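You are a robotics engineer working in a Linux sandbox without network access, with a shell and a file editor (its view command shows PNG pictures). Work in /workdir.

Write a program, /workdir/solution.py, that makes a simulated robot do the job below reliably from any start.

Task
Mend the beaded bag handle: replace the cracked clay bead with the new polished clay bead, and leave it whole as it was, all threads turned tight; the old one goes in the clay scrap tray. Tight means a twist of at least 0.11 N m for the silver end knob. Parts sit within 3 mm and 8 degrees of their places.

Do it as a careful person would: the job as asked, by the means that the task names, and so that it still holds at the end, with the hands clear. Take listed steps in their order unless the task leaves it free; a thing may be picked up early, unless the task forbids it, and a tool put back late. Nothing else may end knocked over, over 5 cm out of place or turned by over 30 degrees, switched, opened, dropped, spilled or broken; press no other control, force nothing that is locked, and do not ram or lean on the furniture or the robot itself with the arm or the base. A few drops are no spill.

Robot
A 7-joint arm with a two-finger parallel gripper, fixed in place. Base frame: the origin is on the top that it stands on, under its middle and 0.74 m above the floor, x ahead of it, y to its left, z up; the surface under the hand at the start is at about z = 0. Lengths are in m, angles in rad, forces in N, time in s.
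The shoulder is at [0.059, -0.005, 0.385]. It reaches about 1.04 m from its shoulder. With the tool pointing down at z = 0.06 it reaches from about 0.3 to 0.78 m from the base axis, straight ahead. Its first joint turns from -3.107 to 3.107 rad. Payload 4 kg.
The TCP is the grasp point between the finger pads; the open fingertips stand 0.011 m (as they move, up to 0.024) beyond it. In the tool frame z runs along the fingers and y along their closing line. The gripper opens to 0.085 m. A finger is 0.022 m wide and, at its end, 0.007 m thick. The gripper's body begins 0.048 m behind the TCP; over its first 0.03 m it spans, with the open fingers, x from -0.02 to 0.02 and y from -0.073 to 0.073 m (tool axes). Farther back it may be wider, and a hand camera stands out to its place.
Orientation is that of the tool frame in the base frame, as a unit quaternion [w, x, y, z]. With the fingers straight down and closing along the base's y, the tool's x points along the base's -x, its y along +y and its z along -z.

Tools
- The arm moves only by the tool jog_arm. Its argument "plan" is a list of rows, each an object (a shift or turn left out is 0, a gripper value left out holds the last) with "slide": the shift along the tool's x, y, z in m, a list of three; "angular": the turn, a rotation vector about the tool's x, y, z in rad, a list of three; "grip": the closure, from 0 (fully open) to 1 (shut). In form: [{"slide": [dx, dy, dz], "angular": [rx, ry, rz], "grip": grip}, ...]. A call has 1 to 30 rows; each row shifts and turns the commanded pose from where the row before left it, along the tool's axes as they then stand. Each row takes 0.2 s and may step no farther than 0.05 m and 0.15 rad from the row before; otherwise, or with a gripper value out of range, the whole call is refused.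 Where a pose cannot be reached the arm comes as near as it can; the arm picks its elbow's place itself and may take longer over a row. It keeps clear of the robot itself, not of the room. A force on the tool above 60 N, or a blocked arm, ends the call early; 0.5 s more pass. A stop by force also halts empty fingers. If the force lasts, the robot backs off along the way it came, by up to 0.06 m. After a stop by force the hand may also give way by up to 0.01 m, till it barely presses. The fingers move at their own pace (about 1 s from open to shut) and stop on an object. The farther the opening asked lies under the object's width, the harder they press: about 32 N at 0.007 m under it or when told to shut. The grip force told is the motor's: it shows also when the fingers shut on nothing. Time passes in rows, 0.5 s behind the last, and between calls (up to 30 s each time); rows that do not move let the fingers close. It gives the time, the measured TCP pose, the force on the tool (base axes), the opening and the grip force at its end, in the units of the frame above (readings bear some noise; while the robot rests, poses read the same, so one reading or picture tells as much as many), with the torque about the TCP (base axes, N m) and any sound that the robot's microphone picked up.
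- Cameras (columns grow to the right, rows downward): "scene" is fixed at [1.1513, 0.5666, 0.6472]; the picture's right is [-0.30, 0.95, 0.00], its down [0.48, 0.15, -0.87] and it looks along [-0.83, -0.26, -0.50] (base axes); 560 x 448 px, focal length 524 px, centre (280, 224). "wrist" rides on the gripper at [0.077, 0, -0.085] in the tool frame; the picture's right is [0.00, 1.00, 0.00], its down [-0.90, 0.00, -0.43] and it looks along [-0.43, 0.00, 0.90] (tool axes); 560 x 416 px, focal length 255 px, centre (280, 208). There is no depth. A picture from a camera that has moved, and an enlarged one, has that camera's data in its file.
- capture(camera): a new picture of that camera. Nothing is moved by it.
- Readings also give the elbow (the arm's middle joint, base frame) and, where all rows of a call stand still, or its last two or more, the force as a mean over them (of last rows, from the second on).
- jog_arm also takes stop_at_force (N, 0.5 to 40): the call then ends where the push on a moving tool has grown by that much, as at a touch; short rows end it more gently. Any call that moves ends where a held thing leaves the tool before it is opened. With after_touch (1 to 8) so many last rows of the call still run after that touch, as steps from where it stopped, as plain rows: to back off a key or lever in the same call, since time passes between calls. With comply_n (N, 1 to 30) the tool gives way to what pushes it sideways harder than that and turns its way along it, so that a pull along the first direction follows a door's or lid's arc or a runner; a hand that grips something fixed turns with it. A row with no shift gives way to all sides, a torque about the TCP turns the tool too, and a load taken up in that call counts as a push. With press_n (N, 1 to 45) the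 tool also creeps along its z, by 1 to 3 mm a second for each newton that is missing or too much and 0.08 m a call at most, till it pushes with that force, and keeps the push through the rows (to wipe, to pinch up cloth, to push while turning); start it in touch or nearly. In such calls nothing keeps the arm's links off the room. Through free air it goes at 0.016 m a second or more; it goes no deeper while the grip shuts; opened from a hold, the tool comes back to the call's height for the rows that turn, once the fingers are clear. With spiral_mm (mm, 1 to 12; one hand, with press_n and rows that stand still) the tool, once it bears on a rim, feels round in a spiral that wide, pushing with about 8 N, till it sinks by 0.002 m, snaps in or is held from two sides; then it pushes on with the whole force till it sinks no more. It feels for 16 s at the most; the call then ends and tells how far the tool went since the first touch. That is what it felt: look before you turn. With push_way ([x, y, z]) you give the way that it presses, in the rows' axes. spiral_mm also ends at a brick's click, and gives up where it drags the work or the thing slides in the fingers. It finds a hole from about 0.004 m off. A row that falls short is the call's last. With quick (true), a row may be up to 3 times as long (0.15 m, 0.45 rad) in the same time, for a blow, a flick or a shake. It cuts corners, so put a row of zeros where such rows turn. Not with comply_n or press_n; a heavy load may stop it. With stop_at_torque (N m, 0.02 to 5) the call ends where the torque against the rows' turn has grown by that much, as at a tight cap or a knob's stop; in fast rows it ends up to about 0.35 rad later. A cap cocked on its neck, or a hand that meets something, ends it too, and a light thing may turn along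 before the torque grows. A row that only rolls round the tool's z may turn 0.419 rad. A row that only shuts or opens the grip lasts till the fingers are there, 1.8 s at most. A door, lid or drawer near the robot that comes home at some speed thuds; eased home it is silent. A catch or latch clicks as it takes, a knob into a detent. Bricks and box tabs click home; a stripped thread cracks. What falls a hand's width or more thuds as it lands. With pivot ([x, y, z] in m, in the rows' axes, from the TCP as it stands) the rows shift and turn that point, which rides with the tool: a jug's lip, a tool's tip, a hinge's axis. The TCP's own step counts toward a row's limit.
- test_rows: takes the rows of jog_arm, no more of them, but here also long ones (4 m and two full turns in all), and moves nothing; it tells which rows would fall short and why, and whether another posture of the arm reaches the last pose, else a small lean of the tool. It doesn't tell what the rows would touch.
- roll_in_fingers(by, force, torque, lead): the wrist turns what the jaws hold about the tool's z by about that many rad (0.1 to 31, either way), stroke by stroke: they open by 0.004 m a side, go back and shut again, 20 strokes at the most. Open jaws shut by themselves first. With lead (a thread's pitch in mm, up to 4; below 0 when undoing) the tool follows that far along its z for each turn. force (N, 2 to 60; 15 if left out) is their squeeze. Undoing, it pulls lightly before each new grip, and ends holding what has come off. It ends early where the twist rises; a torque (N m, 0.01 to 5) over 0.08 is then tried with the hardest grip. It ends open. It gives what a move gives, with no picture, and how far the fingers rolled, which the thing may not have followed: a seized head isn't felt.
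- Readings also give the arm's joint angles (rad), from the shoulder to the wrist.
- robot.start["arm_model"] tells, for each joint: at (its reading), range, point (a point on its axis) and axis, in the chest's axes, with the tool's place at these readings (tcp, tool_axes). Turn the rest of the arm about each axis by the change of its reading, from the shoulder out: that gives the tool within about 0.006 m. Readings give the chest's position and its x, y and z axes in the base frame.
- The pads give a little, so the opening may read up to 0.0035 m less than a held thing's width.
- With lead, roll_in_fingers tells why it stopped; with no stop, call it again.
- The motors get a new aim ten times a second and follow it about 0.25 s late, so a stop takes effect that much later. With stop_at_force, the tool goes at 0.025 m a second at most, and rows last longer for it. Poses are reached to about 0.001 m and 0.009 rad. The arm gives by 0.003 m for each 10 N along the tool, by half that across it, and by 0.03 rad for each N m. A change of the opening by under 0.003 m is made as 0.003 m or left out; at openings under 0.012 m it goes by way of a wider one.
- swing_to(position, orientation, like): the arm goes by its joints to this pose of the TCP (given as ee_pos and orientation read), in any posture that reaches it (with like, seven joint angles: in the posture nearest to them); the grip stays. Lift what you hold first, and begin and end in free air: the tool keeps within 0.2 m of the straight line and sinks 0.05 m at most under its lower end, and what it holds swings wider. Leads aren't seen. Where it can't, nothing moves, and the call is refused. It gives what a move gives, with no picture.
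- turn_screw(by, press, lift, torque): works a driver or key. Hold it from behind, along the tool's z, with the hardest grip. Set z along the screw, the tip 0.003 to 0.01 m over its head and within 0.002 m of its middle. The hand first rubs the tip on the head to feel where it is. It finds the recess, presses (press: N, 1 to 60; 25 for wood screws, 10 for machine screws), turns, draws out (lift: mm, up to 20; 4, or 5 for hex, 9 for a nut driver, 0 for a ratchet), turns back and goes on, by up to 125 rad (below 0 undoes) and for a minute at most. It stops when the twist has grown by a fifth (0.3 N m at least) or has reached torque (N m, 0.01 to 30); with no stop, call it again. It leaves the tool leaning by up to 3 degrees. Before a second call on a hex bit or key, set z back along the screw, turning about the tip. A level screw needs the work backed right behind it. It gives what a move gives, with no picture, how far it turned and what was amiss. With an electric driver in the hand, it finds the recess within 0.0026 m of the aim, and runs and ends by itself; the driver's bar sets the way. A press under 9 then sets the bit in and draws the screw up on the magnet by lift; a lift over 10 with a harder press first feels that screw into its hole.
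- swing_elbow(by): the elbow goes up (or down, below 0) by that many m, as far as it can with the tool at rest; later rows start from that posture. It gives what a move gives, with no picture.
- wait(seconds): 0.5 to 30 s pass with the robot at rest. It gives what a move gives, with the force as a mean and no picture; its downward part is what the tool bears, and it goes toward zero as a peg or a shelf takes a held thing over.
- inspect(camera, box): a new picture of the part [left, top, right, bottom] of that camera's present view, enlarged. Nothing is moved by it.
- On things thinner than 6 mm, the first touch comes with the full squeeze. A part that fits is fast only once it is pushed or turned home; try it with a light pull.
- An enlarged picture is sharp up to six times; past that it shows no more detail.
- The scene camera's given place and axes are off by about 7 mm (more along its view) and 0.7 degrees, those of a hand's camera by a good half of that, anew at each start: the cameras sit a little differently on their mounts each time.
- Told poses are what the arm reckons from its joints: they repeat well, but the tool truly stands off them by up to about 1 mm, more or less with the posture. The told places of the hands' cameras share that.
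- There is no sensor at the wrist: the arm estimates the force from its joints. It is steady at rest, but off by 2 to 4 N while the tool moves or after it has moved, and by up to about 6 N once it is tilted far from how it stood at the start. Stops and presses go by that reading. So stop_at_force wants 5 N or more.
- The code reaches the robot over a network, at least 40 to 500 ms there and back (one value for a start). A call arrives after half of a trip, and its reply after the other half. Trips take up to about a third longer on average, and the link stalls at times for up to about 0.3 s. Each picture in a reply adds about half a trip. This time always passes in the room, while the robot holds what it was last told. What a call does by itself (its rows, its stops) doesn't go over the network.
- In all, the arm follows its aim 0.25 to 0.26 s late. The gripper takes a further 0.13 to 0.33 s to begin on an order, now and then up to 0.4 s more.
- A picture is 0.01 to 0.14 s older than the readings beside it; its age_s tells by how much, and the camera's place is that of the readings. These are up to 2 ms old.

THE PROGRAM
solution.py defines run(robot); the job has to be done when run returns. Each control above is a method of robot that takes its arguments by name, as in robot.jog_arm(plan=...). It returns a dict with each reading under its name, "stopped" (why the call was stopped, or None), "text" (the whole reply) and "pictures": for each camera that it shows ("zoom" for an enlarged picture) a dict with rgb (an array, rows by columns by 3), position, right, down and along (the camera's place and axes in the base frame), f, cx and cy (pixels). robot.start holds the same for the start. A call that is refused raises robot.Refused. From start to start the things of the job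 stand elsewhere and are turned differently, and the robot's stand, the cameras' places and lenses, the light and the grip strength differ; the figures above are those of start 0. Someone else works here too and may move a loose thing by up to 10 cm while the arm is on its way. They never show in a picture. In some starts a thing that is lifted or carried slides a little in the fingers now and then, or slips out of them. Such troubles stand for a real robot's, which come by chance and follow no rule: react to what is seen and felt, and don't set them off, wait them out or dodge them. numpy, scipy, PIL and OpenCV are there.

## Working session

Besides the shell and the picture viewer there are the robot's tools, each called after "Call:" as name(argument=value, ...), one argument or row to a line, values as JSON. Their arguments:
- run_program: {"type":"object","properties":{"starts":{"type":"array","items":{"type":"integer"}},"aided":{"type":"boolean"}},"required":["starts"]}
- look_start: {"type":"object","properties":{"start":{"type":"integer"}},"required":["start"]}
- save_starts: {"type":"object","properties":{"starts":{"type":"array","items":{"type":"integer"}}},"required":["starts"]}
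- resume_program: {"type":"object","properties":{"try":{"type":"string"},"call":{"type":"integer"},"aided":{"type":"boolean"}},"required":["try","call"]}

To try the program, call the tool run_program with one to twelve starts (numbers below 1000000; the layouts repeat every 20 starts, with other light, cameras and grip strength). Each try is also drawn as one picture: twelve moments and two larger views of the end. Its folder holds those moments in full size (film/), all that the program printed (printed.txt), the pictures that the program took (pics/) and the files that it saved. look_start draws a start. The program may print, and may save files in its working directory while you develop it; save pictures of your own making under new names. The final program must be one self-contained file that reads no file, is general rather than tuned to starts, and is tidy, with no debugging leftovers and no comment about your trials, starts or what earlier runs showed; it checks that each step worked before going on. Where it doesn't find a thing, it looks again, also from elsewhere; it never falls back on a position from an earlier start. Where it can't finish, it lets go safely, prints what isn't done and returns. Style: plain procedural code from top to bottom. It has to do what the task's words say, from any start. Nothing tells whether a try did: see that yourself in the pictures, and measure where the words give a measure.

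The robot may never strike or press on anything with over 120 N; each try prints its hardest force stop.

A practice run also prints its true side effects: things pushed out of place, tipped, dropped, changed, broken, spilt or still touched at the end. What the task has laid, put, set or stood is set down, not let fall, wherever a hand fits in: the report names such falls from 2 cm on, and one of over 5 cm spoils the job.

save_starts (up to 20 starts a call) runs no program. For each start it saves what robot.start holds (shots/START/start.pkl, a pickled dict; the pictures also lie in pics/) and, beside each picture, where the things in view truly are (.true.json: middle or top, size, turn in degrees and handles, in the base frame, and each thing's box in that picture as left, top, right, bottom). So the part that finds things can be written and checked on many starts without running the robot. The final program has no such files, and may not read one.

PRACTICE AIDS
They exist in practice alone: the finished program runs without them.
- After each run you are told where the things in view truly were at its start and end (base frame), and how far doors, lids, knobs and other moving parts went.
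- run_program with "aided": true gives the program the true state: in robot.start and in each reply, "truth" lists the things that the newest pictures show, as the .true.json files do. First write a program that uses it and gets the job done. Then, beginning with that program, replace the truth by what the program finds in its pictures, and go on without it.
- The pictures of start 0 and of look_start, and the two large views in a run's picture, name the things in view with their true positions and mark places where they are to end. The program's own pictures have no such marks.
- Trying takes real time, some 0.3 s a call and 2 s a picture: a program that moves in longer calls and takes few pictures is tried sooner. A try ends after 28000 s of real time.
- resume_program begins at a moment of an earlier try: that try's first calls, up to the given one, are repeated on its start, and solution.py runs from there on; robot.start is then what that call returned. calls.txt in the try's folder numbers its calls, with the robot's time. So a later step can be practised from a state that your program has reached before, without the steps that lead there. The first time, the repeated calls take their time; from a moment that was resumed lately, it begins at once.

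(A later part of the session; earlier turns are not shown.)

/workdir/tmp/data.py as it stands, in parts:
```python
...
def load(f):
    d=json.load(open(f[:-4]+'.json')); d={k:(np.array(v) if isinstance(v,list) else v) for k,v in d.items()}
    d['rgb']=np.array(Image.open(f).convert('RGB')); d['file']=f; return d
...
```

Call:
run_program(
  starts=[0,1,11,3,4,7],
  aided=true,
)

```text
start 0: the program ran to its end; ended at 1106 s after 404 calls; force stops 0; side effects: none; picture: runs/015_start0/film.png
truly, at the start (base frame, m): amber bead middle [0.393, 0.315, 0.064], turned 45.0 degrees; turquoise bead middle [0.393, 0.315, 0.082], turned 45.0 degrees; silver spacer bead middle [0.393, 0.315, 0.097], turned 45.0 degrees; polished clay bead middle [0.182, 0.397, 0.013], turned -14.0 degrees; silver spacer bead middle [0.393, 0.315, 0.134], turned 45.0 degrees; turquoise bead middle [0.393, 0.315, 0.15], turned 45.0 degrees; amber bead middle [0.393, 0.315, 0.168], turned 45.0 degrees; silver end knob middle [0.393, 0.315, 0.187], turned 45.0 degrees; cracked clay bead middle [0.393, 0.315, 0.116], turned 45.0 degrees; handle scrap top [0.562, 0.484, 0.005], turned 45.0 degrees
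truly, at the end (base frame, m): amber bead middle [0.393, 0.315, 0.064], turned 45.0 degrees; turquoise bead middle [0.393, 0.315, 0.082], turned 45.0 degrees; silver spacer bead middle [0.393, 0.315, 0.097], turned 45.0 degrees; polished clay bead middle [0.392, 0.315, 0.116], turned -95.0 degrees; silver spacer bead middle [0.393, 0.315, 0.134], turned -75.0 degrees; turquoise bead middle [0.393, 0.315, 0.15], turned 97.0 degrees; amber bead middle [0.392, 0.314, 0.168], turned 24.0 degrees; silver end knob middle [0.393, 0.315, 0.187], turned 145.0 degrees; cracked clay bead middle [0.558, 0.487, 0.018], turned 44.0 degrees; handle scrap top [0.562, 0.484, 0.005], turned 45.0 degrees; clay scrap tray middle [0.562, 0.484, 0.013], turned 45.0 degrees; leaflet middle [0.341, 0.636, 0.133], turned 31.0 degrees; bead board middle [0.15, 0.263, 0.011], turned 17.0 degrees
The knob: dropped on purpose.
The amber bead: dropped on purpose.
The turquoise bead: dropped on purpose.
The spacer: dropped on purpose.
The handle is mended and tight, and the cracked bead lies in the scrap tray.

start 1: the program ran to its end; ended at 1198 s after 488 calls; force stops 0; side effects: none; picture: runs/015_start1/film.png
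truly, at the start (base frame, m): amber bead middle [0.5, -0.155, 0.064], turned 0.0 degrees; turquoise bead middle [0.5, -0.155, 0.082], turned 0.0 degrees; silver spacer bead middle [0.5, -0.155, 0.097], turned 0.0 degrees; polished clay bead middle [0.538, -0.154, 0.025], turned 170.0 degrees; silver spacer bead middle [0.5, -0.155, 0.134], turned 0.0 degrees; turquoise bead middle [0.5, -0.155, 0.15], turned 0.0 degrees; amber bead middle [0.5, -0.155, 0.168], turned 0.0 degrees; silver end knob middle [0.5, -0.155, 0.187], turned 0.0 degrees; cracked clay bead middle [0.5, -0.155, 0.116], turned 0.0 degrees; handle scrap top [0.74, -0.155, 0.005], turned 0.0 degrees; leaflet middle [0.614, 0.094, 0.133], turned 6.0 degrees
truly, at the end (base frame, m): amber bead middle [0.5, -0.155, 0.064], turned 0.0 degrees; turquoise bead middle [0.5, -0.155, 0.082], turned 0.0 degrees; silver spacer bead middle [0.5, -0.155, 0.097], turned 0.0 degrees; polished clay bead middle [0.499, -0.155, 0.116], turned 70.0 degrees; silver spacer bead middle [0.5, -0.155, 0.134], turned -91.0 degrees; turquoise bead middle [0.5, -0.154, 0.15], turned 52.0 degrees; amber bead middle [0.5, -0.155, 0.168], turned 35.0 degrees; silver end knob middle [0.5, -0.155, 0.187], turned -126.0 degrees; cracked clay bead middle [0.739, -0.146, 0.018], turned 8.0 degrees; handle scrap top [0.74, -0.155, 0.005], turned 0.0 degrees; leaflet middle [0.614, 0.094, 0.133], turned 6.0 degrees; bead board middle [0.29, -0.15, 0.011], turned 0.0 degrees; clay scrap tray middle [0.74, -0.155, 0.013], turned 0.0 degrees
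The knob: dropped on purpose.
The amber bead: dropped on purpose.
The turquoise bead: dropped on purpose.
The turquoise bead: the fingers did not close on it.
The spacer: dropped on purpose.
The polished bead: dropped on purpose.
The handle is mended and tight, and the cracked bead lies in the scrap tray.

start 11: the program ran to its end; ended at 1097 s after 403 calls; force stops 1, the hardest at 60 N; side effects: none; picture: runs/015_start11/film.png
truly, at the start (base frame, m): amber bead middle [0.499, 0.138, 0.064], turned 45.0 degrees; turquoise bead middle [0.499, 0.138, 0.082], turned 45.0 degrees; polished clay bead middle [0.446, 0.069, 0.015], turned -40.0 degrees; silver spacer bead middle [0.499, 0.138, 0.134], turned 45.0 degrees; turquoise bead middle [0.499, 0.138, 0.15], turned 45.0 degrees; amber bead middle [0.499, 0.138, 0.168], turned 45.0 degrees; silver end knob middle [0.499, 0.138, 0.187], turned 45.0 degrees; cracked clay bead middle [0.499, 0.138, 0.116], turned 45.0 degrees; handle scrap top [0.668, 0.308, 0.005], turned 45.0 degrees; leaflet middle [0.478, 0.487, 0.133], turned 50.0 degrees
truly, at the end (base frame, m): amber bead middle [0.499, 0.138, 0.064], turned 45.0 degrees; turquoise bead middle [0.499, 0.138, 0.082], turned 45.0 degrees; silver spacer bead middle [0.499, 0.138, 0.097], turned 45.0 degrees; polished clay bead middle [0.499, 0.137, 0.116], turned 54.0 degrees; silver spacer bead middle [0.499, 0.138, 0.134], turned 96.0 degrees; turquoise bead middle [0.498, 0.138, 0.15], turned 53.0 degrees; amber bead middle [0.498, 0.137, 0.168], turned -18.0 degrees; silver end knob middle [0.499, 0.138, 0.187], turned -135.0 degrees; cracked clay bead middle [0.664, 0.312, 0.018], turned 57.0 degrees; handle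 scrap top [0.668, 0.308, 0.005], turned 45.0 degrees; bead board middle [0.346, -0.007, 0.011], turned 45.0 degrees; clay scrap tray middle [0.668, 0.308, 0.013], turned 45.0 degrees; leaflet middle [0.478, 0.487, 0.133], turned 50.0 degrees
The knob: dropped on purpose.
The amber bead: dropped on purpose.
The turquoise bead: the arm did not get where it was sent.
The spacer: dropped on purpose.
The polished bead: dropped on purpose.
The handle is mended and tight, and the cracked bead lies in the scrap tray.

start 3: the program ran to its end; ended at 1094 s after 435 calls; force stops 0; side effects: none; picture: runs/015_start3/film.png
truly, at the start (base frame, m): amber bead middle [0.251, 0.527, 0.064], turned 45.0 degrees; turquoise bead middle [0.251, 0.527, 0.082], turned 45.0 degrees; polished clay bead middle [0.349, 0.517, 0.013], turned 33.0 degrees; silver spacer bead middle [0.251, 0.527, 0.134], turned 45.0 degrees; turquoise bead middle [0.251, 0.527, 0.15], turned 45.0 degrees; amber bead middle [0.251, 0.527, 0.168], turned 45.0 degrees; silver end knob middle [0.251, 0.527, 0.187], turned 45.0 degrees; cracked clay bead middle [0.251, 0.527, 0.116], turned 45.0 degrees; handle scrap top [0.421, 0.696, 0.005], turned 45.0 degrees; bead board middle [0.099, 0.382, 0.011], turned 45.0 degrees
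truly, at the end (base frame, m): amber bead middle [0.251, 0.526, 0.064], turned 45.0 degrees; turquoise bead middle [0.251, 0.526, 0.082], turned 45.0 degrees; polished clay bead middle [0.252, 0.527, 0.116], turned 51.0 degrees; silver spacer bead middle [0.251, 0.527, 0.134], turned -169.0 degrees; turquoise bead middle [0.252, 0.527, 0.15], turned 178.0 degrees; amber bead middle [0.252, 0.527, 0.168], turned 45.0 degrees; silver end knob middle [0.251, 0.527, 0.187], turned -58.0 degrees; cracked clay bead middle [0.414, 0.702, 0.018], turned 38.0 degrees; handle scrap top [0.421, 0.696, 0.005], turned 45.0 degrees; bead board middle [0.099, 0.382, 0.011], turned 45.0 degrees; clay scrap tray middle [0.421, 0.696, 0.013], turned 45.0 degrees; leaflet middle [0.128, 0.814, 0.133], turned 53.0 degrees
The knob: dropped on purpose.
The amber bead: the arm did not get where it was sent.
The amber bead: the arm did not get where it was sent.
The turquoise bead: dropped on purpose.
The spacer: dropped on purpose.
The spacer: the fingers did not close on it.
The handle is mended and tight, and the cracked bead lies in the scrap tray.

start 4: the program ran to its end; ended at 1081 s after 378 calls; force stops 1, the hardest at 60 N; side effects: none; picture: runs/015_start4/film.png
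truly, at the start (base frame, m): amber bead middle [0.5, 0.145, 0.064], turned 0.0 degrees; turquoise bead middle [0.5, 0.145, 0.082], turned 0.0 degrees; silver spacer bead middle [0.5, 0.145, 0.097], turned 0.0 degrees; polished clay bead middle [0.445, 0.196, 0.013], turned -117.0 degrees; silver spacer bead middle [0.5, 0.145, 0.134], turned 0.0 degrees; turquoise bead middle [0.5, 0.145, 0.15], turned 0.0 degrees; amber bead middle [0.5, 0.145, 0.168], turned 0.0 degrees; silver end knob middle [0.5, 0.145, 0.187], turned 0.0 degrees; cracked clay bead middle [0.5, 0.145, 0.116], turned 0.0 degrees; handle scrap top [0.74, 0.145, 0.005], turned 0.0 degrees
truly, at the end (base frame, m): amber bead middle [0.5, 0.145, 0.064], turned 0.0 degrees; turquoise bead middle [0.5, 0.145, 0.082], turned 0.0 degrees; polished clay bead middle [0.5, 0.145, 0.116], turned 173.0 degrees; silver spacer bead middle [0.5, 0.145, 0.134], turned -53.0 degrees; turquoise bead middle [0.499, 0.145, 0.15], turned 1.0 degrees; amber bead middle [0.5, 0.145, 0.168], turned 35.0 degrees; silver end knob middle [0.5, 0.145, 0.187], turned -62.0 degrees; cracked clay bead middle [0.74, 0.143, 0.018], turned -6.0 degrees; handle scrap top [0.74, 0.145, 0.005], turned 0.0 degrees; bead board middle [0.29, 0.15, 0.011], turned 0.0 degrees; clay scrap tray middle [0.74, 0.145, 0.013], turned 0.0 degrees; leaflet middle [0.746, 0.357, 0.133], turned -14.0 degrees
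The knob: dropped on purpose.
The amber bead: dropped on purpose.
The turquoise bead: the arm did not get where it was sent.
The spacer: dropped on purpose.
The handle is mended and tight, and the cracked bead lies in the scrap tray.

start 7: the program ran to its end; ended at 624 s after 318 calls; force stops 0; side effects: none; picture: runs/015_start7/film.png
truly, at the start (base frame, m): amber bead middle [0.205, 0.55, 0.064], turned 90.0 degrees; turquoise bead middle [0.205, 0.55, 0.082], turned 90.0 degrees; polished clay bead middle [0.192, 0.635, 0.013], turned 73.0 degrees; silver spacer bead middle [0.205, 0.55, 0.134], turned 90.0 degrees; turquoise bead middle [0.205, 0.55, 0.15], turned 90.0 degrees; amber bead middle [0.205, 0.55, 0.168], turned 90.0 degrees; silver end knob middle [0.205, 0.55, 0.187], turned 90.0 degrees; cracked clay bead middle [0.205, 0.55, 0.116], turned 90.0 degrees; handle scrap top [0.205, 0.79, 0.005], turned 90.0 degrees
truly, at the end (base frame, m): amber bead middle [0.205, 0.55, 0.064], turned 90.0 degrees; turquoise bead middle [0.205, 0.55, 0.082], turned 90.0 degrees; silver spacer bead middle [0.205, 0.55, 0.097], turned 90.0 degrees; polished clay bead middle [0.192, 0.635, 0.013], turned 73.0 degrees; silver spacer bead middle [0.205, 0.55, 0.134], turned 90.0 degrees; turquoise bead middle [0.205, 0.55, 0.15], turned 90.0 degrees; amber bead middle [0.511, 0.7, 0.011], turned -122.0 degrees; silver end knob middle [0.325, 0.548, 0.012], turned -118.0 degrees; cracked clay bead middle [0.205, 0.55, 0.116], turned 90.0 degrees; handle scrap top [0.205, 0.79, 0.005], turned 90.0 degrees; clay scrap tray middle [0.205, 0.79, 0.013], turned 90.0 degrees
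The knob: it slipped out of the fingers.
The knob: it slipped out of the fingers.
The amber bead: dropped on purpose.
The amber bead: the arm cannot reach the place.
The amber bead: the arm cannot reach the place.
The amber bead: the arm cannot reach the place.
The amber bead: the arm cannot reach the place.
The amber bead: the arm cannot reach the place.
Stopped: the amber bead gave trouble 6 times over.
Not done: take off the amber bead, take off the turquoise bead, take off the spacer, scrap the cracked bead, put on the polished bead, put on the spacer, put on the turquoise bead, put on the amber bead, put on and tighten the knob
```

```bash
cd /workdir; for s in 11 4 3; do echo "=== $s"; grep -a -E -B2 -A1 "passed its limit|blocked|!! Setback\('the arm did" runs/015_start$s/log.txt | grep -v TRUE | cut -c1-250 | head -24; done; grep -a -h SWING runs/015*/log.txt | cut -c1-170 | head
```

```text
=== 11
 438.2 c139 close_on(turquoise bead [0.4985,0.1377,0.1655,0.3043,0.]) -> True | p[0.4985,0.138,0.1657] w0.0259 f[0.9,-0.7,2.]
 442.4 c141 pick_up(turquoise bead) -> None | p[0.4982,0.1383,0.2504] w0.0259 f[1.2,-0.8,-0.4]
 444.8 c143 STOP jog_arm stopped in row 5: the force on the tool passed its limit at 60 N (the readings are from after the stop); the c | p[0.6111,0.2057,0.2497] w0.0256 f[-0.3,0.9,-1.1]
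 449.8 c145 SWING from [0.119, 0.243, -0.302, 1.887, 0.51, 0.223, -0.51] to [0.328, 0.408, 0.045, 1.297, -0.017, 1.435, 0.021] | p[0.6121,0.2053,0.42] w0.0256 f[1.9,1.6,0.9]
=== 4
 471.3 c143 close_on(turquoise bead [0.5,0.1447,0.1655,0.3177,0.]) -> True | p[0.5003,0.1445,0.1653] w0.0260 f[0.4,-0.1,0.2]
 475.4 c145 pick_up(turquoise bead) -> None | p[0.5003,0.1448,0.2491] w0.0260 f[0.5,-1.2,-0.6]
 477.7 c147 STOP jog_arm stopped in row 4: the force on the tool passed its limit at 60 N (the readings are from after the stop); the c | p[0.6202,0.1523,0.2493] w0.0260 f[-1.3,-1.8,-0.3]
 482.2 c149 SWING from [1.079, 0.309, 0.946, 1.888, -0.531, 0.297, 0.309] to [0.339, 0.41, 0.038, 1.293, -0.017, 1.438, 0.019] | p[0.6276,0.1523,0.4203] w0.0260 f[0.4,-0.2,-0.4]
=== 3
 359.4 c101 in_reach([0.3232,0.4313,0.0255,1.0228,-0.]) -> True | p[0.2132,0.6111,0.0938] w0.0229 f[-1.2,7.7,8.3]
 359.4 c101 best_pose(amber bead) -> [0.3232,0.4313,0.0255,1.0228,-0.] | p[0.2132,0.6111,0.0938] w0.0229 f[-1.2,7.7,8.3]
 362.0 c103 set_down() !! Setback('the arm did not get where it was sent') | p[0.2161,0.6025,0.2442] w0.0229 f[0.3,-0.5,-1.1]
 362.0 c104 in_reach([0.2832,0.4113,0.0255,1.0736,-0.]) -> True | p[0.2161,0.6025,0.2442] w0.0229 f[0.3,-0.5,-1.1]
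 289.2 c57 SWING from [1.906, 0.848, 1.517, 1.539, -0.429, 0.909, -0.637] to [0.757, 0.41, 0.009, 1.292, -0.007, 1.44, 0.007] | p[0.4631,0.4105,0.4202] w0.0356 f[0.,0.2,-
 351.4 c90 SWING from [-0.609, 0.44, -1.232, 2.1, 0.321, -0.042, 0.195] to [0.742, 0.407, -0.016, 1.295, 0.003, 1.433, 0.002] | p[0.5136,0.3027,0.4205] w0.0353 f[0.4,0.8,
 383.0 c106 SWING from [-0.335, 0.679, -1.253, 1.794, -0.017, 0.393, 0.864] to [0.759, 0.41, 0.005, 1.293, 0.0, 1.435, 0.003] | p[0.4524,0.4185,0.4184] w0.0337 f[-0.6,0.8
 526.5 c182 SWING from [1.374, 0.325, 0.113, 1.927, -1.801, -0.789, 1.154] to [0.78, 0.41, 0.04, 1.293, -0.016, 1.436, 0.016] | p[0.4177,0.4307,0.4187] w0.0363 f[0.8,0.2,
 561.2 c198 SWING from [0.159, 0.319, -0.562, 1.703, -0.141, 0.548, 0.49] to [0.737, 0.41, -0.026, 1.295, 0.01, 1.435, -0.005] | p[0.4884,0.3859,0.4213] w0.0327 f[-0.4,0.
 286.2 c56 SWING from [-1.299, 0.45, -0.778, 1.646, -0.368, 0.684, 1.094] to [-0.284, 0.408, 0.091, 1.293, -0.04, 1.438, 0.04] | p[0.572,-0.2498,0.4208] w0.0355 f[-3.4,-1
 344.5 c88 SWING from [-1.445, 0.482, -1.066, 1.974, -0.03, -0.012, 0.531] to [-0.291, 0.41, 0.086, 1.288, -0.038, 1.443, 0.037] | p[0.5942,-0.2545,0.4202] w0.0348 f[-4.5
 446.7 c148 SWING from [0.417, 0.421, 0.929, 1.833, 0.579, 0.391, -1.185] to [-0.274, 0.41, 0.105, 1.293, -0.044, 1.438, 0.037] | p[0.5634,-0.3091,0.421] w0.0367 f[-1.8,-
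 578.5 c226 SWING from [-1.307, 0.696, -1.114, 1.59, -0.159, 0.689, 1.136] to [-0.295, 0.408, 0.07, 1.297, -0.024, 1.435, 0.028] | p[0.6198,-0.1534,0.4204] w0.0328 f[-3.8
 786.4 c347 SWING from [-1.056, 0.15, -0.339, 2.169, -0.316, -0.178, 0.328] to [-0.286, 0.41, 0.086, 1.293, -0.033, 1.438, 0.035] | p[0.4599,-0.3739,0.4214] w0.0411 f[-1.
```

```bash
cd /workdir; grep -a -A40 "DROPPED amber" runs/015_start7/log.txt | grep -v -E "TRUE|in_reach" | cut -c1-250 | head -24; grep -a -E "slipped|left the tool" runs/015_start7/log.txt | cut -c1-200
```

```text
 480.2 c130 DROPPED amber bead | p[0.3451,0.482,0.2509] w0.0346 f[1.4,0.7,-0.5]
 497.3 c139 survey([0.2052,0.5502,0.]) -> ({} {} {}) | p[0.2053,0.5508,0.4204] w0.0346 f[-0.6,-2.1,0.6]
 497.3 c139 candidates(amber bead) -> ([0.5132,0.7002,0.016]) | p[0.2053,0.5508,0.4204] w0.0346 f[-0.6,-2.1,0.6]
 508.3 c145 fit_part(amber bead [0.5132,0.7002,0.016]) -> (0.583 [0.5115,0.6995,0.0131] [-0.8258,0.564,0.]) | p[0.4292,0.5712,0.25] w0.0346 f[1.7,-1.1,0.6]
 508.3 c145 colour_inside(amber bead amber bead [0.5115,0.6995,0.0131] [-0.8258,0.564,0.]) -> 0.915 | p[0.4292,0.5712,0.25] w0.0346 f[1.7,-1.1,0.6]
 508.3 c145 colour_inside(chipped clay amber bead [0.5115,0.6995,0.0131] [-0.8258,0.564,0.]) -> 0.016 | p[0.4292,0.5712,0.25] w0.0346 f[1.7,-1.1,0.6]
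 508.3 c145 recognised(amber bead 0.583 [0.5115,0.6995,0.0131] [-0.8258,0.564,0.]) -> True | p[0.4292,0.5712,0.25] w0.0346 f[1.7,-1.1,0.6]
 508.3 c145 examine(amber bead [0.5132,0.7002,0.016]) -> ([0.5115,0.6995,0.0131] [-0.8258,0.564,0.]) | p[0.4292,0.5712,0.25] w0.0346 f[1.7,-1.1,0.6]
 508.3 c146 would fall short: row 2, 3, 4, 5 (row 2: joint 4 at its end (1 is at the shoulder); short by 0.05 m and 0.279 rad; no clear posture reaches the last pose from here; it does with the tool turned by [0. | p[0.4292,0.5712,0.25] w0.0346 f[1.7
 508.3 c147 would fall short: row 2, 3, 4, 5 (row 2: joint 4 at its end (1 is at the shoulder); short by 0.048 m and 0.227 rad; no clear posture reaches the last pose from here; it does with the tool turned by [0 | p[0.4292,0.5712,0.25] w0.0346 f[1.7
 508.3 c148 would fall short: row 2, 3, 4, 5 (row 2: joint 4 at its end (1 is at the shoulder); short by 0.044 m and 0.175 rad; no clear posture reaches the last pose from here; it does with the tool turned by [0 | p[0.4292,0.5712,0.25] w0.0346 f[1.7
 508.3 c149 would fall short: row 2, 3, 4, 5 (row 2: joint 4 at its end (1 is at the shoulder); short by 0.053 m and 0.244 rad; no clear posture reaches the last pose from here) | p[0.4292,0.5712,0.25] w0.0346 f[1.7,-1.1,0.6]
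 508.3 c150 would fall short: row 2, 3, 4, 5 (row 2: joint 4 at its end (1 is at the shoulder); short by 0.042 m and 0.175 rad; no clear posture reaches the last pose from here) | p[0.4292,0.5712,0.25] w0.0346 f[1.7,-1.1,0.6]
 508.3 c151 would fall short: row 2, 3, 4, 5 (row 2: joint 4 at its end (1 is at the shoulder); short by 0.05 m and 0.192 rad; no clear posture reaches the last pose from here) | p[0.4292,0.5712,0.25] w0.0346 f[1.7,-1.1,0.6]
 508.3 c152 would fall short: row 2, 3, 4, 5 (row 2: joint 4 at its end (1 is at the shoulder); short by 0.047 m and 0.14 rad; no clear posture reaches the last pose from here) | p[0.4292,0.5712,0.25] w0.0346 f[1.7,-1.1,0.6]
 508.3 c153 would fall short: row 3, 4, 5, 6, 7, 8 (row 3: joint 4 at its end (1 is at the shoulder); short by 0.027 m and 0.419 rad; no clear posture reaches the last pose from here) | p[0.4292,0.5712,0.25] w0.0346 f[1.7,-1.1,0.6]
 508.3 c154 would fall short: row 5, 6, 7, 8, 9 (row 5: joint 4 at its end (1 is at the shoulder); short by 0.015 m and 0.209 rad; no clear posture reaches the last pose from here; it does with the tool turned by | p[0.4292,0.5712,0.25] w0.0346 f[1.7
 508.3 c155 would fall short: row 2, 3, 4, 5 (row 2: joint 4 at its end (1 is at the shoulder); short by 0.043 m and 0.122 rad; no clear posture reaches the last pose from here; it does with the tool turned by [0 | p[0.4292,0.5712,0.25] w0.0346 f[1.7
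 508.3 c156 would fall short: row 3, 4, 5, 6, 7, 8, 9 (row 3: joint 4 at its end (1 is at the shoulder); short by 0.026 m and 0.401 rad; no clear posture reaches the last pose from here) | p[0.4292,0.5712,0.25] w0.0346 f[1.7,-1.1,0.6]
 508.3 c157 would fall short: row 3, 4, 5, 6, 7, 8, 9 (row 3: joint 4 at its end (1 is at the shoulder); short by 0.016 m and 0.262 rad; no clear posture reaches the last pose from here; it does with the tool tur | p[0.4292,0.5712,0.25] w0.0346 f[1.7
 508.3 c158 would fall short: row 2, 3, 4, 5 (row 2: joint 4 at its end (1 is at the shoulder); short by 0.055 m and 0.227 rad; no clear posture reaches the last pose from here) | p[0.4292,0.5712,0.25] w0.0346 f[1.7,-1.1,0.6]
 508.3 c159 would fall short: row 3, 4, 5, 6, 7, 8, 9 (row 3: joint 4 at its end (1 is at the shoulder); short by 0.026 m and 0.419 rad; no clear posture reaches the last pose from here; it does with the tool tur | p[0.4292,0.5712,0.25] w0.0346 f[1.7
 508.3 c160 would fall short: row 5, 6, 7, 8, 9 (row 5: joint 4 at its end (1 is at the shoulder); short by 0.021 m and 0.332 rad; no clear posture reaches the last pose from here) | p[0.4292,0.5712,0.25] w0.0346 f[1.7,-1.1,0.6]
 508.3 c161 would fall short: row 2, 3, 4, 5 (row 2: joint 4 at its end (1 is at the shoulder); short by 0.036 m and 0.157 rad; no clear posture reaches the last pose from here) | p[0.4292,0.5712,0.25] w0.0346 f[1.7,-1.1,0.6]
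 292.7 c52 STOP jog_arm stopped in row 5: the held thing left the tool; the commanded pose is now the measured one | p[0.3249,0.5508,0.2499] w0.0240 f[0.2,0.6,-1.9]
 358.8 c81 STOP jog_arm stopped in row 3: the held thing left the tool; the commanded pose is now the measured one | p[0.3167,0.5346,0.2507] w0.0250 f[0.4,0.8,-1.7]
 360.5 c81 set_down() !! Setback('it slipped out of the fingers') | p[0.3167,0.5346,0.1393] w0.0160 f[0.,-0.2,-1.1]
```

```bash
cd /workdir; python3 - <<'EOF'
import re,glob,numpy as np
for f in sorted(glob.glob('runs/015*/log.txt')):
    out=[]
    for l in open(f,errors='ignore'):
        if m:=re.search(r'fit_part\((\w+).*?-> \(([\d.]+) (\[.*?\]) (\[.*?\])',l):
            out.append('%s:%s%s'%(m[1][:3],m[2][1:4],'' if eval(m[4])[2]>.9 else 'L%.1f'%np.arccos(eval(m[4])[2])))
        elif re.search(r'recognised.*False',l): out[-1]+='x'
        elif m:=re.search(r'best_pose.*-> (\[.*?\])',l):
            p=eval(m[1])
            if abs(p[4])>.01: out.append('(p%.1f t%.1f r%.2f)'%(p[4],p[3]-np.arctan2(p[1],p[0]-.06),np.hypot(p[1],p[0]-.06)))
        elif 'DROPPED' in l: out.append('|DROP')
        elif 'spiral' in l: out.append('SPIRAL')
        elif m:=re.search(r"persist|(pick_up|set_down).*!! Setback\('(.{14})",l):
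            if m[2]: out.append('!'+m[2])
    print(f[5:16],' '.join(out))
import json
for s in range(20):
    T={}
    for cam in ['scene','wrist']:
        for t in json.load(open(f'/workdir/shots/{s}/pics/000_{cam}.true.json'))['things']: T[t['name']]=t
    r=lambda p:round(float(np.hypot(p[0]-.06,p[1])),2)
    print(s,r(T['silver end knob']['centre']),r(T['handle scrap']['top']) if 'handle scrap' in T else None,r(T['polished clay bead']['centre']) if 'polished clay bead' in T else None,end=' | ')
EOF
grep -a -B6 "did not get" runs/015_start3/log.txt | grep -v TRUE | cut -c1-220 | head -8; grep -a -h "did not close" -B3 runs/015_start[13]/log.txt | cut -c1-200
```

```text
015_start0/ pol:.63 |DROP kno:.28L1.8 (p-0.4 t-0.4 r0.58) (p1.0 t0.3 r0.55) |DROP amb:.61 |DROP tur:.51L1.6 (p-0.6 t1.9 r0.49) (p1.0 t-0.6 r0.56) |DROP spa:.52 (p0.4 t0.0 r0.69) cra:.49 pol:.63 spa:.48 tur:.68 SPIRAL amb:.60 kno:.35
015_start1/ pol:.56 |DROP kno:.28L1.8 (p-0.6 t0.3 r0.46) (p1.0 t0.3 r0.59) |DROP amb:.55 |DROP tur:.57L1.6 (p-0.4 t-0.7 r0.62) !the fingers di tur:.04L1.6x tur:.67 |DROP spa:.51 (p0.4 t-0.0 r0.69) cra:.53 pol:.54 (p-0.5 t0.3 r0.51) |DROP !dropped on pur pol:.51L1.6 (p-0.6 t1.4 r0.57) (p1.0 t-0.0 r0.55) pol:.65 spa:.47 tur:.67 amb:.57 kno:.31
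015_start11 pol:.54L1.6 |DROP kno:.31L1.8 (p-0.6 t-1.5 r0.62) (p1.0 t0.3 r0.55) |DROP amb:.58 |DROP spa:.47 (p0.4 t-0.0 r0.67) cra:.49 pol:.53L1.6 (p-0.6 t-2.4 r0.39) |DROP !dropped on pur pol:.63 spa:.52 tur:.67 amb:.61 kno:.31
015_start3/ pol:.66 |DROP kno:.32L1.8 (p-0.4 t-1.0 r0.60) (p1.0 t-0.0 r0.55) !the arm did no tur:.45L1.6 (p-0.6 t0.0 r0.18) |DROP tur:.66 |DROP spa:.44 (p0.4 t0.0 r0.78) cra:.47 pol:.65 spa:.49 !the fingers di spa:.04L1.6x spa:.51 tur:.69 amb:.58 kno:.35
015_start4/ pol:.61 |DROP kno:.34L1.8 (p-0.2 t0.5 r0.56) (p1.0 t0.3 r0.55) |DROP amb:.59 |DROP spa:.59 (p0.4 t-0.0 r0.69) cra:.51 pol:.64 spa:.58 tur:.68 amb:.59 kno:.37
015_start7/ pol:.64 kno:.31L1.8 (p-0.6 t-1.9 r0.55) (p1.0 t0.0 r0.59) !it slipped out kno:.31L1.8 (p-0.6 t3.0 r0.49) (p1.0 t0.3 r0.59) |DROP amb:.58L1.6 !the arm cannot amb:.53L1.6 !the arm cannot amb:.56L1.6 !the arm cannot amb:.56L1.6 !the arm cannot amb:.56L1.6 !the arm cannot
0 0.46 0.7 0.42 | 1 0.47 0.7 0.5 | 2 0.57 0.8 0.52 | 3 0.56 0.78 0.59 | 4 0.46 0.7 0.43 | 5 0.56 0.8 0.49 | 6 0.47 0.71 0.52 | 7 0.57 0.8 0.65 | 8 0.53 0.76 0.37 | 9 0.47 0.7 0.32 | 10 0.43 0.66 0.32 | 11 0.46 0.68 0.39 | 12 0.5 0.73 0.61 | 13 0.39 0.6 0.39 | 14 0.57 0.34 0.65 | 15 0.58 0.81 0.54 | 16 0.45 0.69 0.31 | 17 0.47 0.7 0.33 | 18 0.52 0.55 0.37 | 19 0.45 0.68 0.27 |  345.1 c93 line_up([0.2511,0.5271,0.225,1.223,0.]) -> None | p[0.2516,0.5274,0.225] w0.0400 f[-1.4,-1.,0.9]
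 348.7 c94 feel_to([0.2511,0.5271,0.1855,1.223,0.]) -> False | p[0.2511,0.5274,0.1854] w0.0400 f[-1.2,-0.6,0.8]
 350.6 c95 close_on(amber bead [0.2511,0.5271,0.1855,1.223,0.]) -> True | p[0.2511,0.5274,0.1855] w0.0229 f[-1.1,-0.5,0.7]
 353.7 c97 pick_up(amber bead) -> None | p[0.2508,0.5272,0.2502] w0.0229 f[-0.5,-0.4,0.8]
 359.4 c101 in_reach([0.3232,0.4313,0.0255,1.0228,-0.]) -> True | p[0.2132,0.6111,0.0938] w0.0229 f[-1.2,7.7,8.3]
 359.4 c101 best_pose(amber bead) -> [0.3232,0.4313,0.0255,1.0228,-0.] | p[0.2132,0.6111,0.0938] w0.0229 f[-1.2,7.7,8.3]
 362.0 c103 set_down() !! Setback('the arm did not get where it was sent') | p[0.2161,0.6025,0.2442] w0.0229 f[0.3,-0.5,-1.1]
 482.6 c170 line_up([0.5957,-0.3057,0.0626,-1.2424,-0.4]) -> None | p[0.5955,-0.3059,0.063] w0.0428 f[-1.7,-0.5,0.8]
 486.4 c171 feel_to([0.5957,-0.3057,0.0276,-1.2424,-0.4]) -> False | p[0.5953,-0.3053,0.0284] w0.0428 f[-2.2,0.,1.3]
 489.1 c173 close_on(turquoise bead [0.5957,-0.3057,0.0276,-1.2424,-0.4]) -> False | p[0.5952,-0.3053,0.0283] w0.0428 f[-2.2,0.,1.4]
 489.1 c173 pick_up(turquoise bead) !! Setback('the fingers did not close on it') | p[0.5952,-0.3053,0.0283] w0.0428 f[-2.2,0.,1.4]
--
 685.8 c298 line_up([0.3389,0.4505,0.0605,1.0164,0.]) -> None | p[0.3389,0.4502,0.0609] w0.0385 f[-0.2,-1.5,-0.6]
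 688.8 c299 feel_to([0.3389,0.4505,0.0255,1.0164,0.]) -> False | p[0.3388,0.451,0.0259] w0.0385 f[-1.6,-0.3,1.1]
 691.6 c301 close_on(spacer [0.3389,0.4505,0.0255,1.0164,0.]) -> False | p[0.3386,0.4507,0.0257] w0.0393 f[-1.6,-0.2,1.3]
 691.6 c301 pick_up(spacer) !! Setback('the fingers did not close on it') | p[0.3386,0.4507,0.0257] w0.0393 f[-1.6,-0.2,1.3]
```

```bash
cd /workdir; for s in 0 3; do grep -a -A30 "start_thread" runs/015_start$s/log.txt | grep -v TRUE | cut -c1-200 | head -16; done; ls runs/00[5-9]*; cat runs/009_start17/printed.txt | cut -c1-260 | head -40
```

```text
 878.5 c378 start_thread() -> None | p[0.3919,0.3139,0.205] w0.0343 f[-0.8,0.6,-0.7]
 934.7 c380 roll_knob(0.005) -> ( 12.566) | p[0.3923,0.3141,0.2053] w0.0360 f[1.2,1.4,0.4]
 991.8 c382 roll_knob(0.003) -> ( 12.566) | p[0.3925,0.3142,0.2039] w0.0360 f[-0.4,1.3,0.9]
 997.5 c384 STOP roll_in_fingers the twist at the wrist rose to the torque asked for | p[0.3928,0.3137,0.2038] w0.0360 f[-0.9,1.7,-0.4]
1054.6 c384 roll_knob(0.001) -> (the twist at the wrist rose to the torque asked for 11.449) | p[0.3929,0.3145,0.203] w0.0370 f[-1.1,0.7,1.1]
1056.9 c386 STOP roll_in_fingers the twist at the wrist rose to the torque asked for | p[0.392,0.3144,0.2024] w0.0370 f[-0.7,2.4,0.1]
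1069.9 c386 roll_knob(0.000) -> (the twist at the wrist rose to the torque asked for 0.035) | p[0.3917,0.314,0.2015] w0.0370 f[0.1,0.6,0.4]
1071.0 c388 STOP roll_in_fingers the twist at the wrist rose to the torque asked for | p[0.3926,0.3146,0.203] w0.0370 f[-0.5,1.2,1.1]
1083.9 c388 roll_knob(0.000) -> (the twist at the wrist rose to the torque asked for 0.017) | p[0.3922,0.3143,0.2031] w0.0370 f[-0.4,1.7,1.4]
1086.3 c390 tighten() -> None | p[0.3919,0.3138,0.2497] w0.0409 f[-0.5,0.2,-0.1]
1086.3 c390 persist(knob) -> None | p[0.3919,0.3138,0.2497] w0.0409 f[-0.5,0.2,-0.1]
1102.9 c402 check_handle() -> None | p[0.4058,0.3076,0.2497] w0.0409 f[0.1,1.4,-0.4]
 865.3 c409 start_thread() -> None | p[0.2511,0.5258,0.2049] w0.0351 f[-1.4,-0.7,2.2]
 920.7 c411 roll_knob(0.005) -> ( 12.566) | p[0.2505,0.5268,0.2062] w0.0369 f[-0.2,-0.8,1.]
 977.5 c413 roll_knob(0.003) -> ( 12.566) | p[0.251,0.5266,0.2047] w0.0359 f[0.1,-0.9,0.8]
 983.1 c415 STOP roll_in_fingers the twist at the wrist rose to the torque asked for | p[0.2515,0.5266,0.2043] w0.0359 f[-0.8,0.3,0.1]
1042.0 c415 roll_knob(0.001) -> (the twist at the wrist rose to the torque asked for 11.868) | p[0.2499,0.527,0.2045] w0.0359 f[0.2,-0.6,0.4]
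1045.2 c417 STOP roll_in_fingers the twist at the wrist rose to the torque asked for | p[0.2514,0.5272,0.2018] w0.0359 f[-0.8,-0.9,0.3]
1058.8 c417 roll_knob(0.000) -> (the twist at the wrist rose to the torque asked for 0.314) | p[0.2511,0.527,0.2009] w0.0369 f[-1.4,-1.1,0.6]
1060.0 c419 STOP roll_in_fingers the twist at the wrist rose to the torque asked for | p[0.2508,0.527,0.2027] w0.0369 f[-1.6,-0.5,0.6]
1073.7 c419 roll_knob(0.000) -> (the twist at the wrist rose to the torque asked for 0.384) | p[0.2511,0.527,0.2017] w0.0377 f[-0.1,-1.6,0.9]
1076.0 c421 tighten() -> None | p[0.2511,0.5266,0.2506] w0.0408 f[-1.2,-0.2,-0.7]
1076.0 c421 persist(knob) -> None | p[0.2511,0.5266,0.2506] w0.0408 f[-1.2,-0.2,-0.7]
1091.0 c433 check_handle() -> None | p[0.2663,0.5266,0.25] w0.0408 f[-2.2,-0.5,0.6]
runs/005_start17:
calls.txt
film
film.png
pics
printed.txt
solution.py

runs/006_start17:
calls.txt
film
film.png
pics
printed.txt
solution.py

runs/007_start17:
calls.txt
film
film.png
pics
printed.txt
solution.py

runs/008_start17:
calls.txt
film
film.png
pics
printed.txt
solution.py

runs/009_start17:
calls.txt
film
film.png
pics
printed.txt
solution.py
roll 0.15 | t: 729.0 ; p: [0.5001, -0.1548, 0.2004] ; force: [-1.2, -1.1, -0.9] ; mean force: [-1.19, -1.16, -0.87] ; moment: [0.18, -0.2, -0.29] ; w: 0.0356 ; gf: 0.1 ; fingers rolled: 0.035 ; strokes: 2 ; stopped: the twist at the wrist rose to the torque as
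   T amber bead [0.5, -0.155, 0.168] 57.0 0
   T silver end knob [0.5, -0.155, 0.187] 4.0 0
roll 0.20 | t: 741.4 ; p: [0.4997, -0.1555, 0.2002] ; force: [0.3, -2.2, 0.2] ; mean force: [0.25, -2.34, 0.23] ; moment: [0.14, 0.08, -0.16] ; w: 0.0356 ; gf: 0.1 ; fingers rolled: 0.017 ; strokes: 2 ; stopped: the twist at the wrist rose to the torque asked 
   T amber bead [0.5, -0.155, 0.168] 57.0 0
   T silver end knob [0.5, -0.155, 0.187] -6.0 0
roll 0.25 | t: 753.5 ; p: [0.4995, -0.1557, 0.2] ; force: [0.0, -1.8, 0.1] ; mean force: [0.16, -1.84, 0.06] ; moment: [0.31, 0.04, -0.08] ; w: 0.036 ; gf: 0.1 ; fingers rolled: 0.035 ; strokes: 2 ; stopped: the twist at the wrist rose to the torque asked for
   T amber bead [0.5, -0.155, 0.168] 57.0 0
   T silver end knob [0.5, -0.155, 0.187] -11.0 0
roll 0.30 | t: 767.3 ; p: [0.4994, -0.1553, 0.1995] ; force: [-0.6, -1.6, -0.1] ; mean force: [-0.57, -1.61, -0.19] ; moment: [0.2, -0.11, -0.25] ; w: 0.036 ; gf: 0.0 ; fingers rolled: 0.628 ; strokes: 2 ; stopped: the twist at the wrist rose to the torque ask
   T amber bead [0.5, -0.155, 0.168] 57.0 0
   T silver end knob [0.5, -0.155, 0.187] -12.0 0
roll 0.40 | t: 783.0 ; p: [0.4999, -0.155, 0.199] ; force: [-0.9, -0.8, -1.3] ; mean force: [-1.07, -0.6, -1.27] ; moment: [0.24, -0.07, -0.27] ; w: 0.036 ; gf: 0.0 ; fingers rolled: 1.501 ; strokes: 2
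   T amber bead [0.5, -0.155, 0.168] 57.0 0
   T silver end knob [0.5, -0.155, 0.187] -13.0 0
roll 0.50 | t: 798.3 ; p: [0.4997, -0.155, 0.1988] ; force: [-0.3, -1.5, 0.3] ; mean force: [-0.27, -1.48, 0.18] ; moment: [0.35, -0.09, -0.11] ; w: 0.0364 ; gf: 0.0 ; fingers rolled: 1.501 ; strokes: 2
   T amber bead [0.5, -0.155, 0.168] 57.0 0
   T silver end knob [0.5, -0.155, 0.187] -13.0 0
```

```bash
cd /workdir; grep -a -h -o "stopped: .*" runs/00[5-9]*/printed.txt | cut -c1-250 | sort | uniq -c; grep -a -h "STOP roll" runs/01[2-5]*/log.txt | cut -d'|' -f1 | sed -E 's/^ *[0-9.]+ c[0-9]+ //' | sort | uniq -c; grep -a -h -o "gf: [0-9.]*" runs/00[5-9]*/printed.txt | sort | uniq -c | sort -k3 -n | tail -3; grep -a -h -o -E "gf[: ]+[0-9]+\.[0-9]" runs/01[01]*/printed.txt | sort -u | tr '\n' ' '
```

```text
      1 stopped: it has come off its thread and is still held
      5 stopped: the twist at the wrist rose to the torque asked for
     21 STOP roll_in_fingers it has come off its thread and is still held 
      3 STOP roll_in_fingers the grip shut on nothing 
     57 STOP roll_in_fingers the jaws are shut, and hold nothing 
     41 STOP roll_in_fingers the twist at the wrist rose to the torque asked for 
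      1 gf: 21.6
      1 gf: 21.7
      1 gf: 22.0
gf: 0.1 gf: 19.5 gf: 19.9 gf: 22.9 gf: 28.2 gf: 41.0 
```

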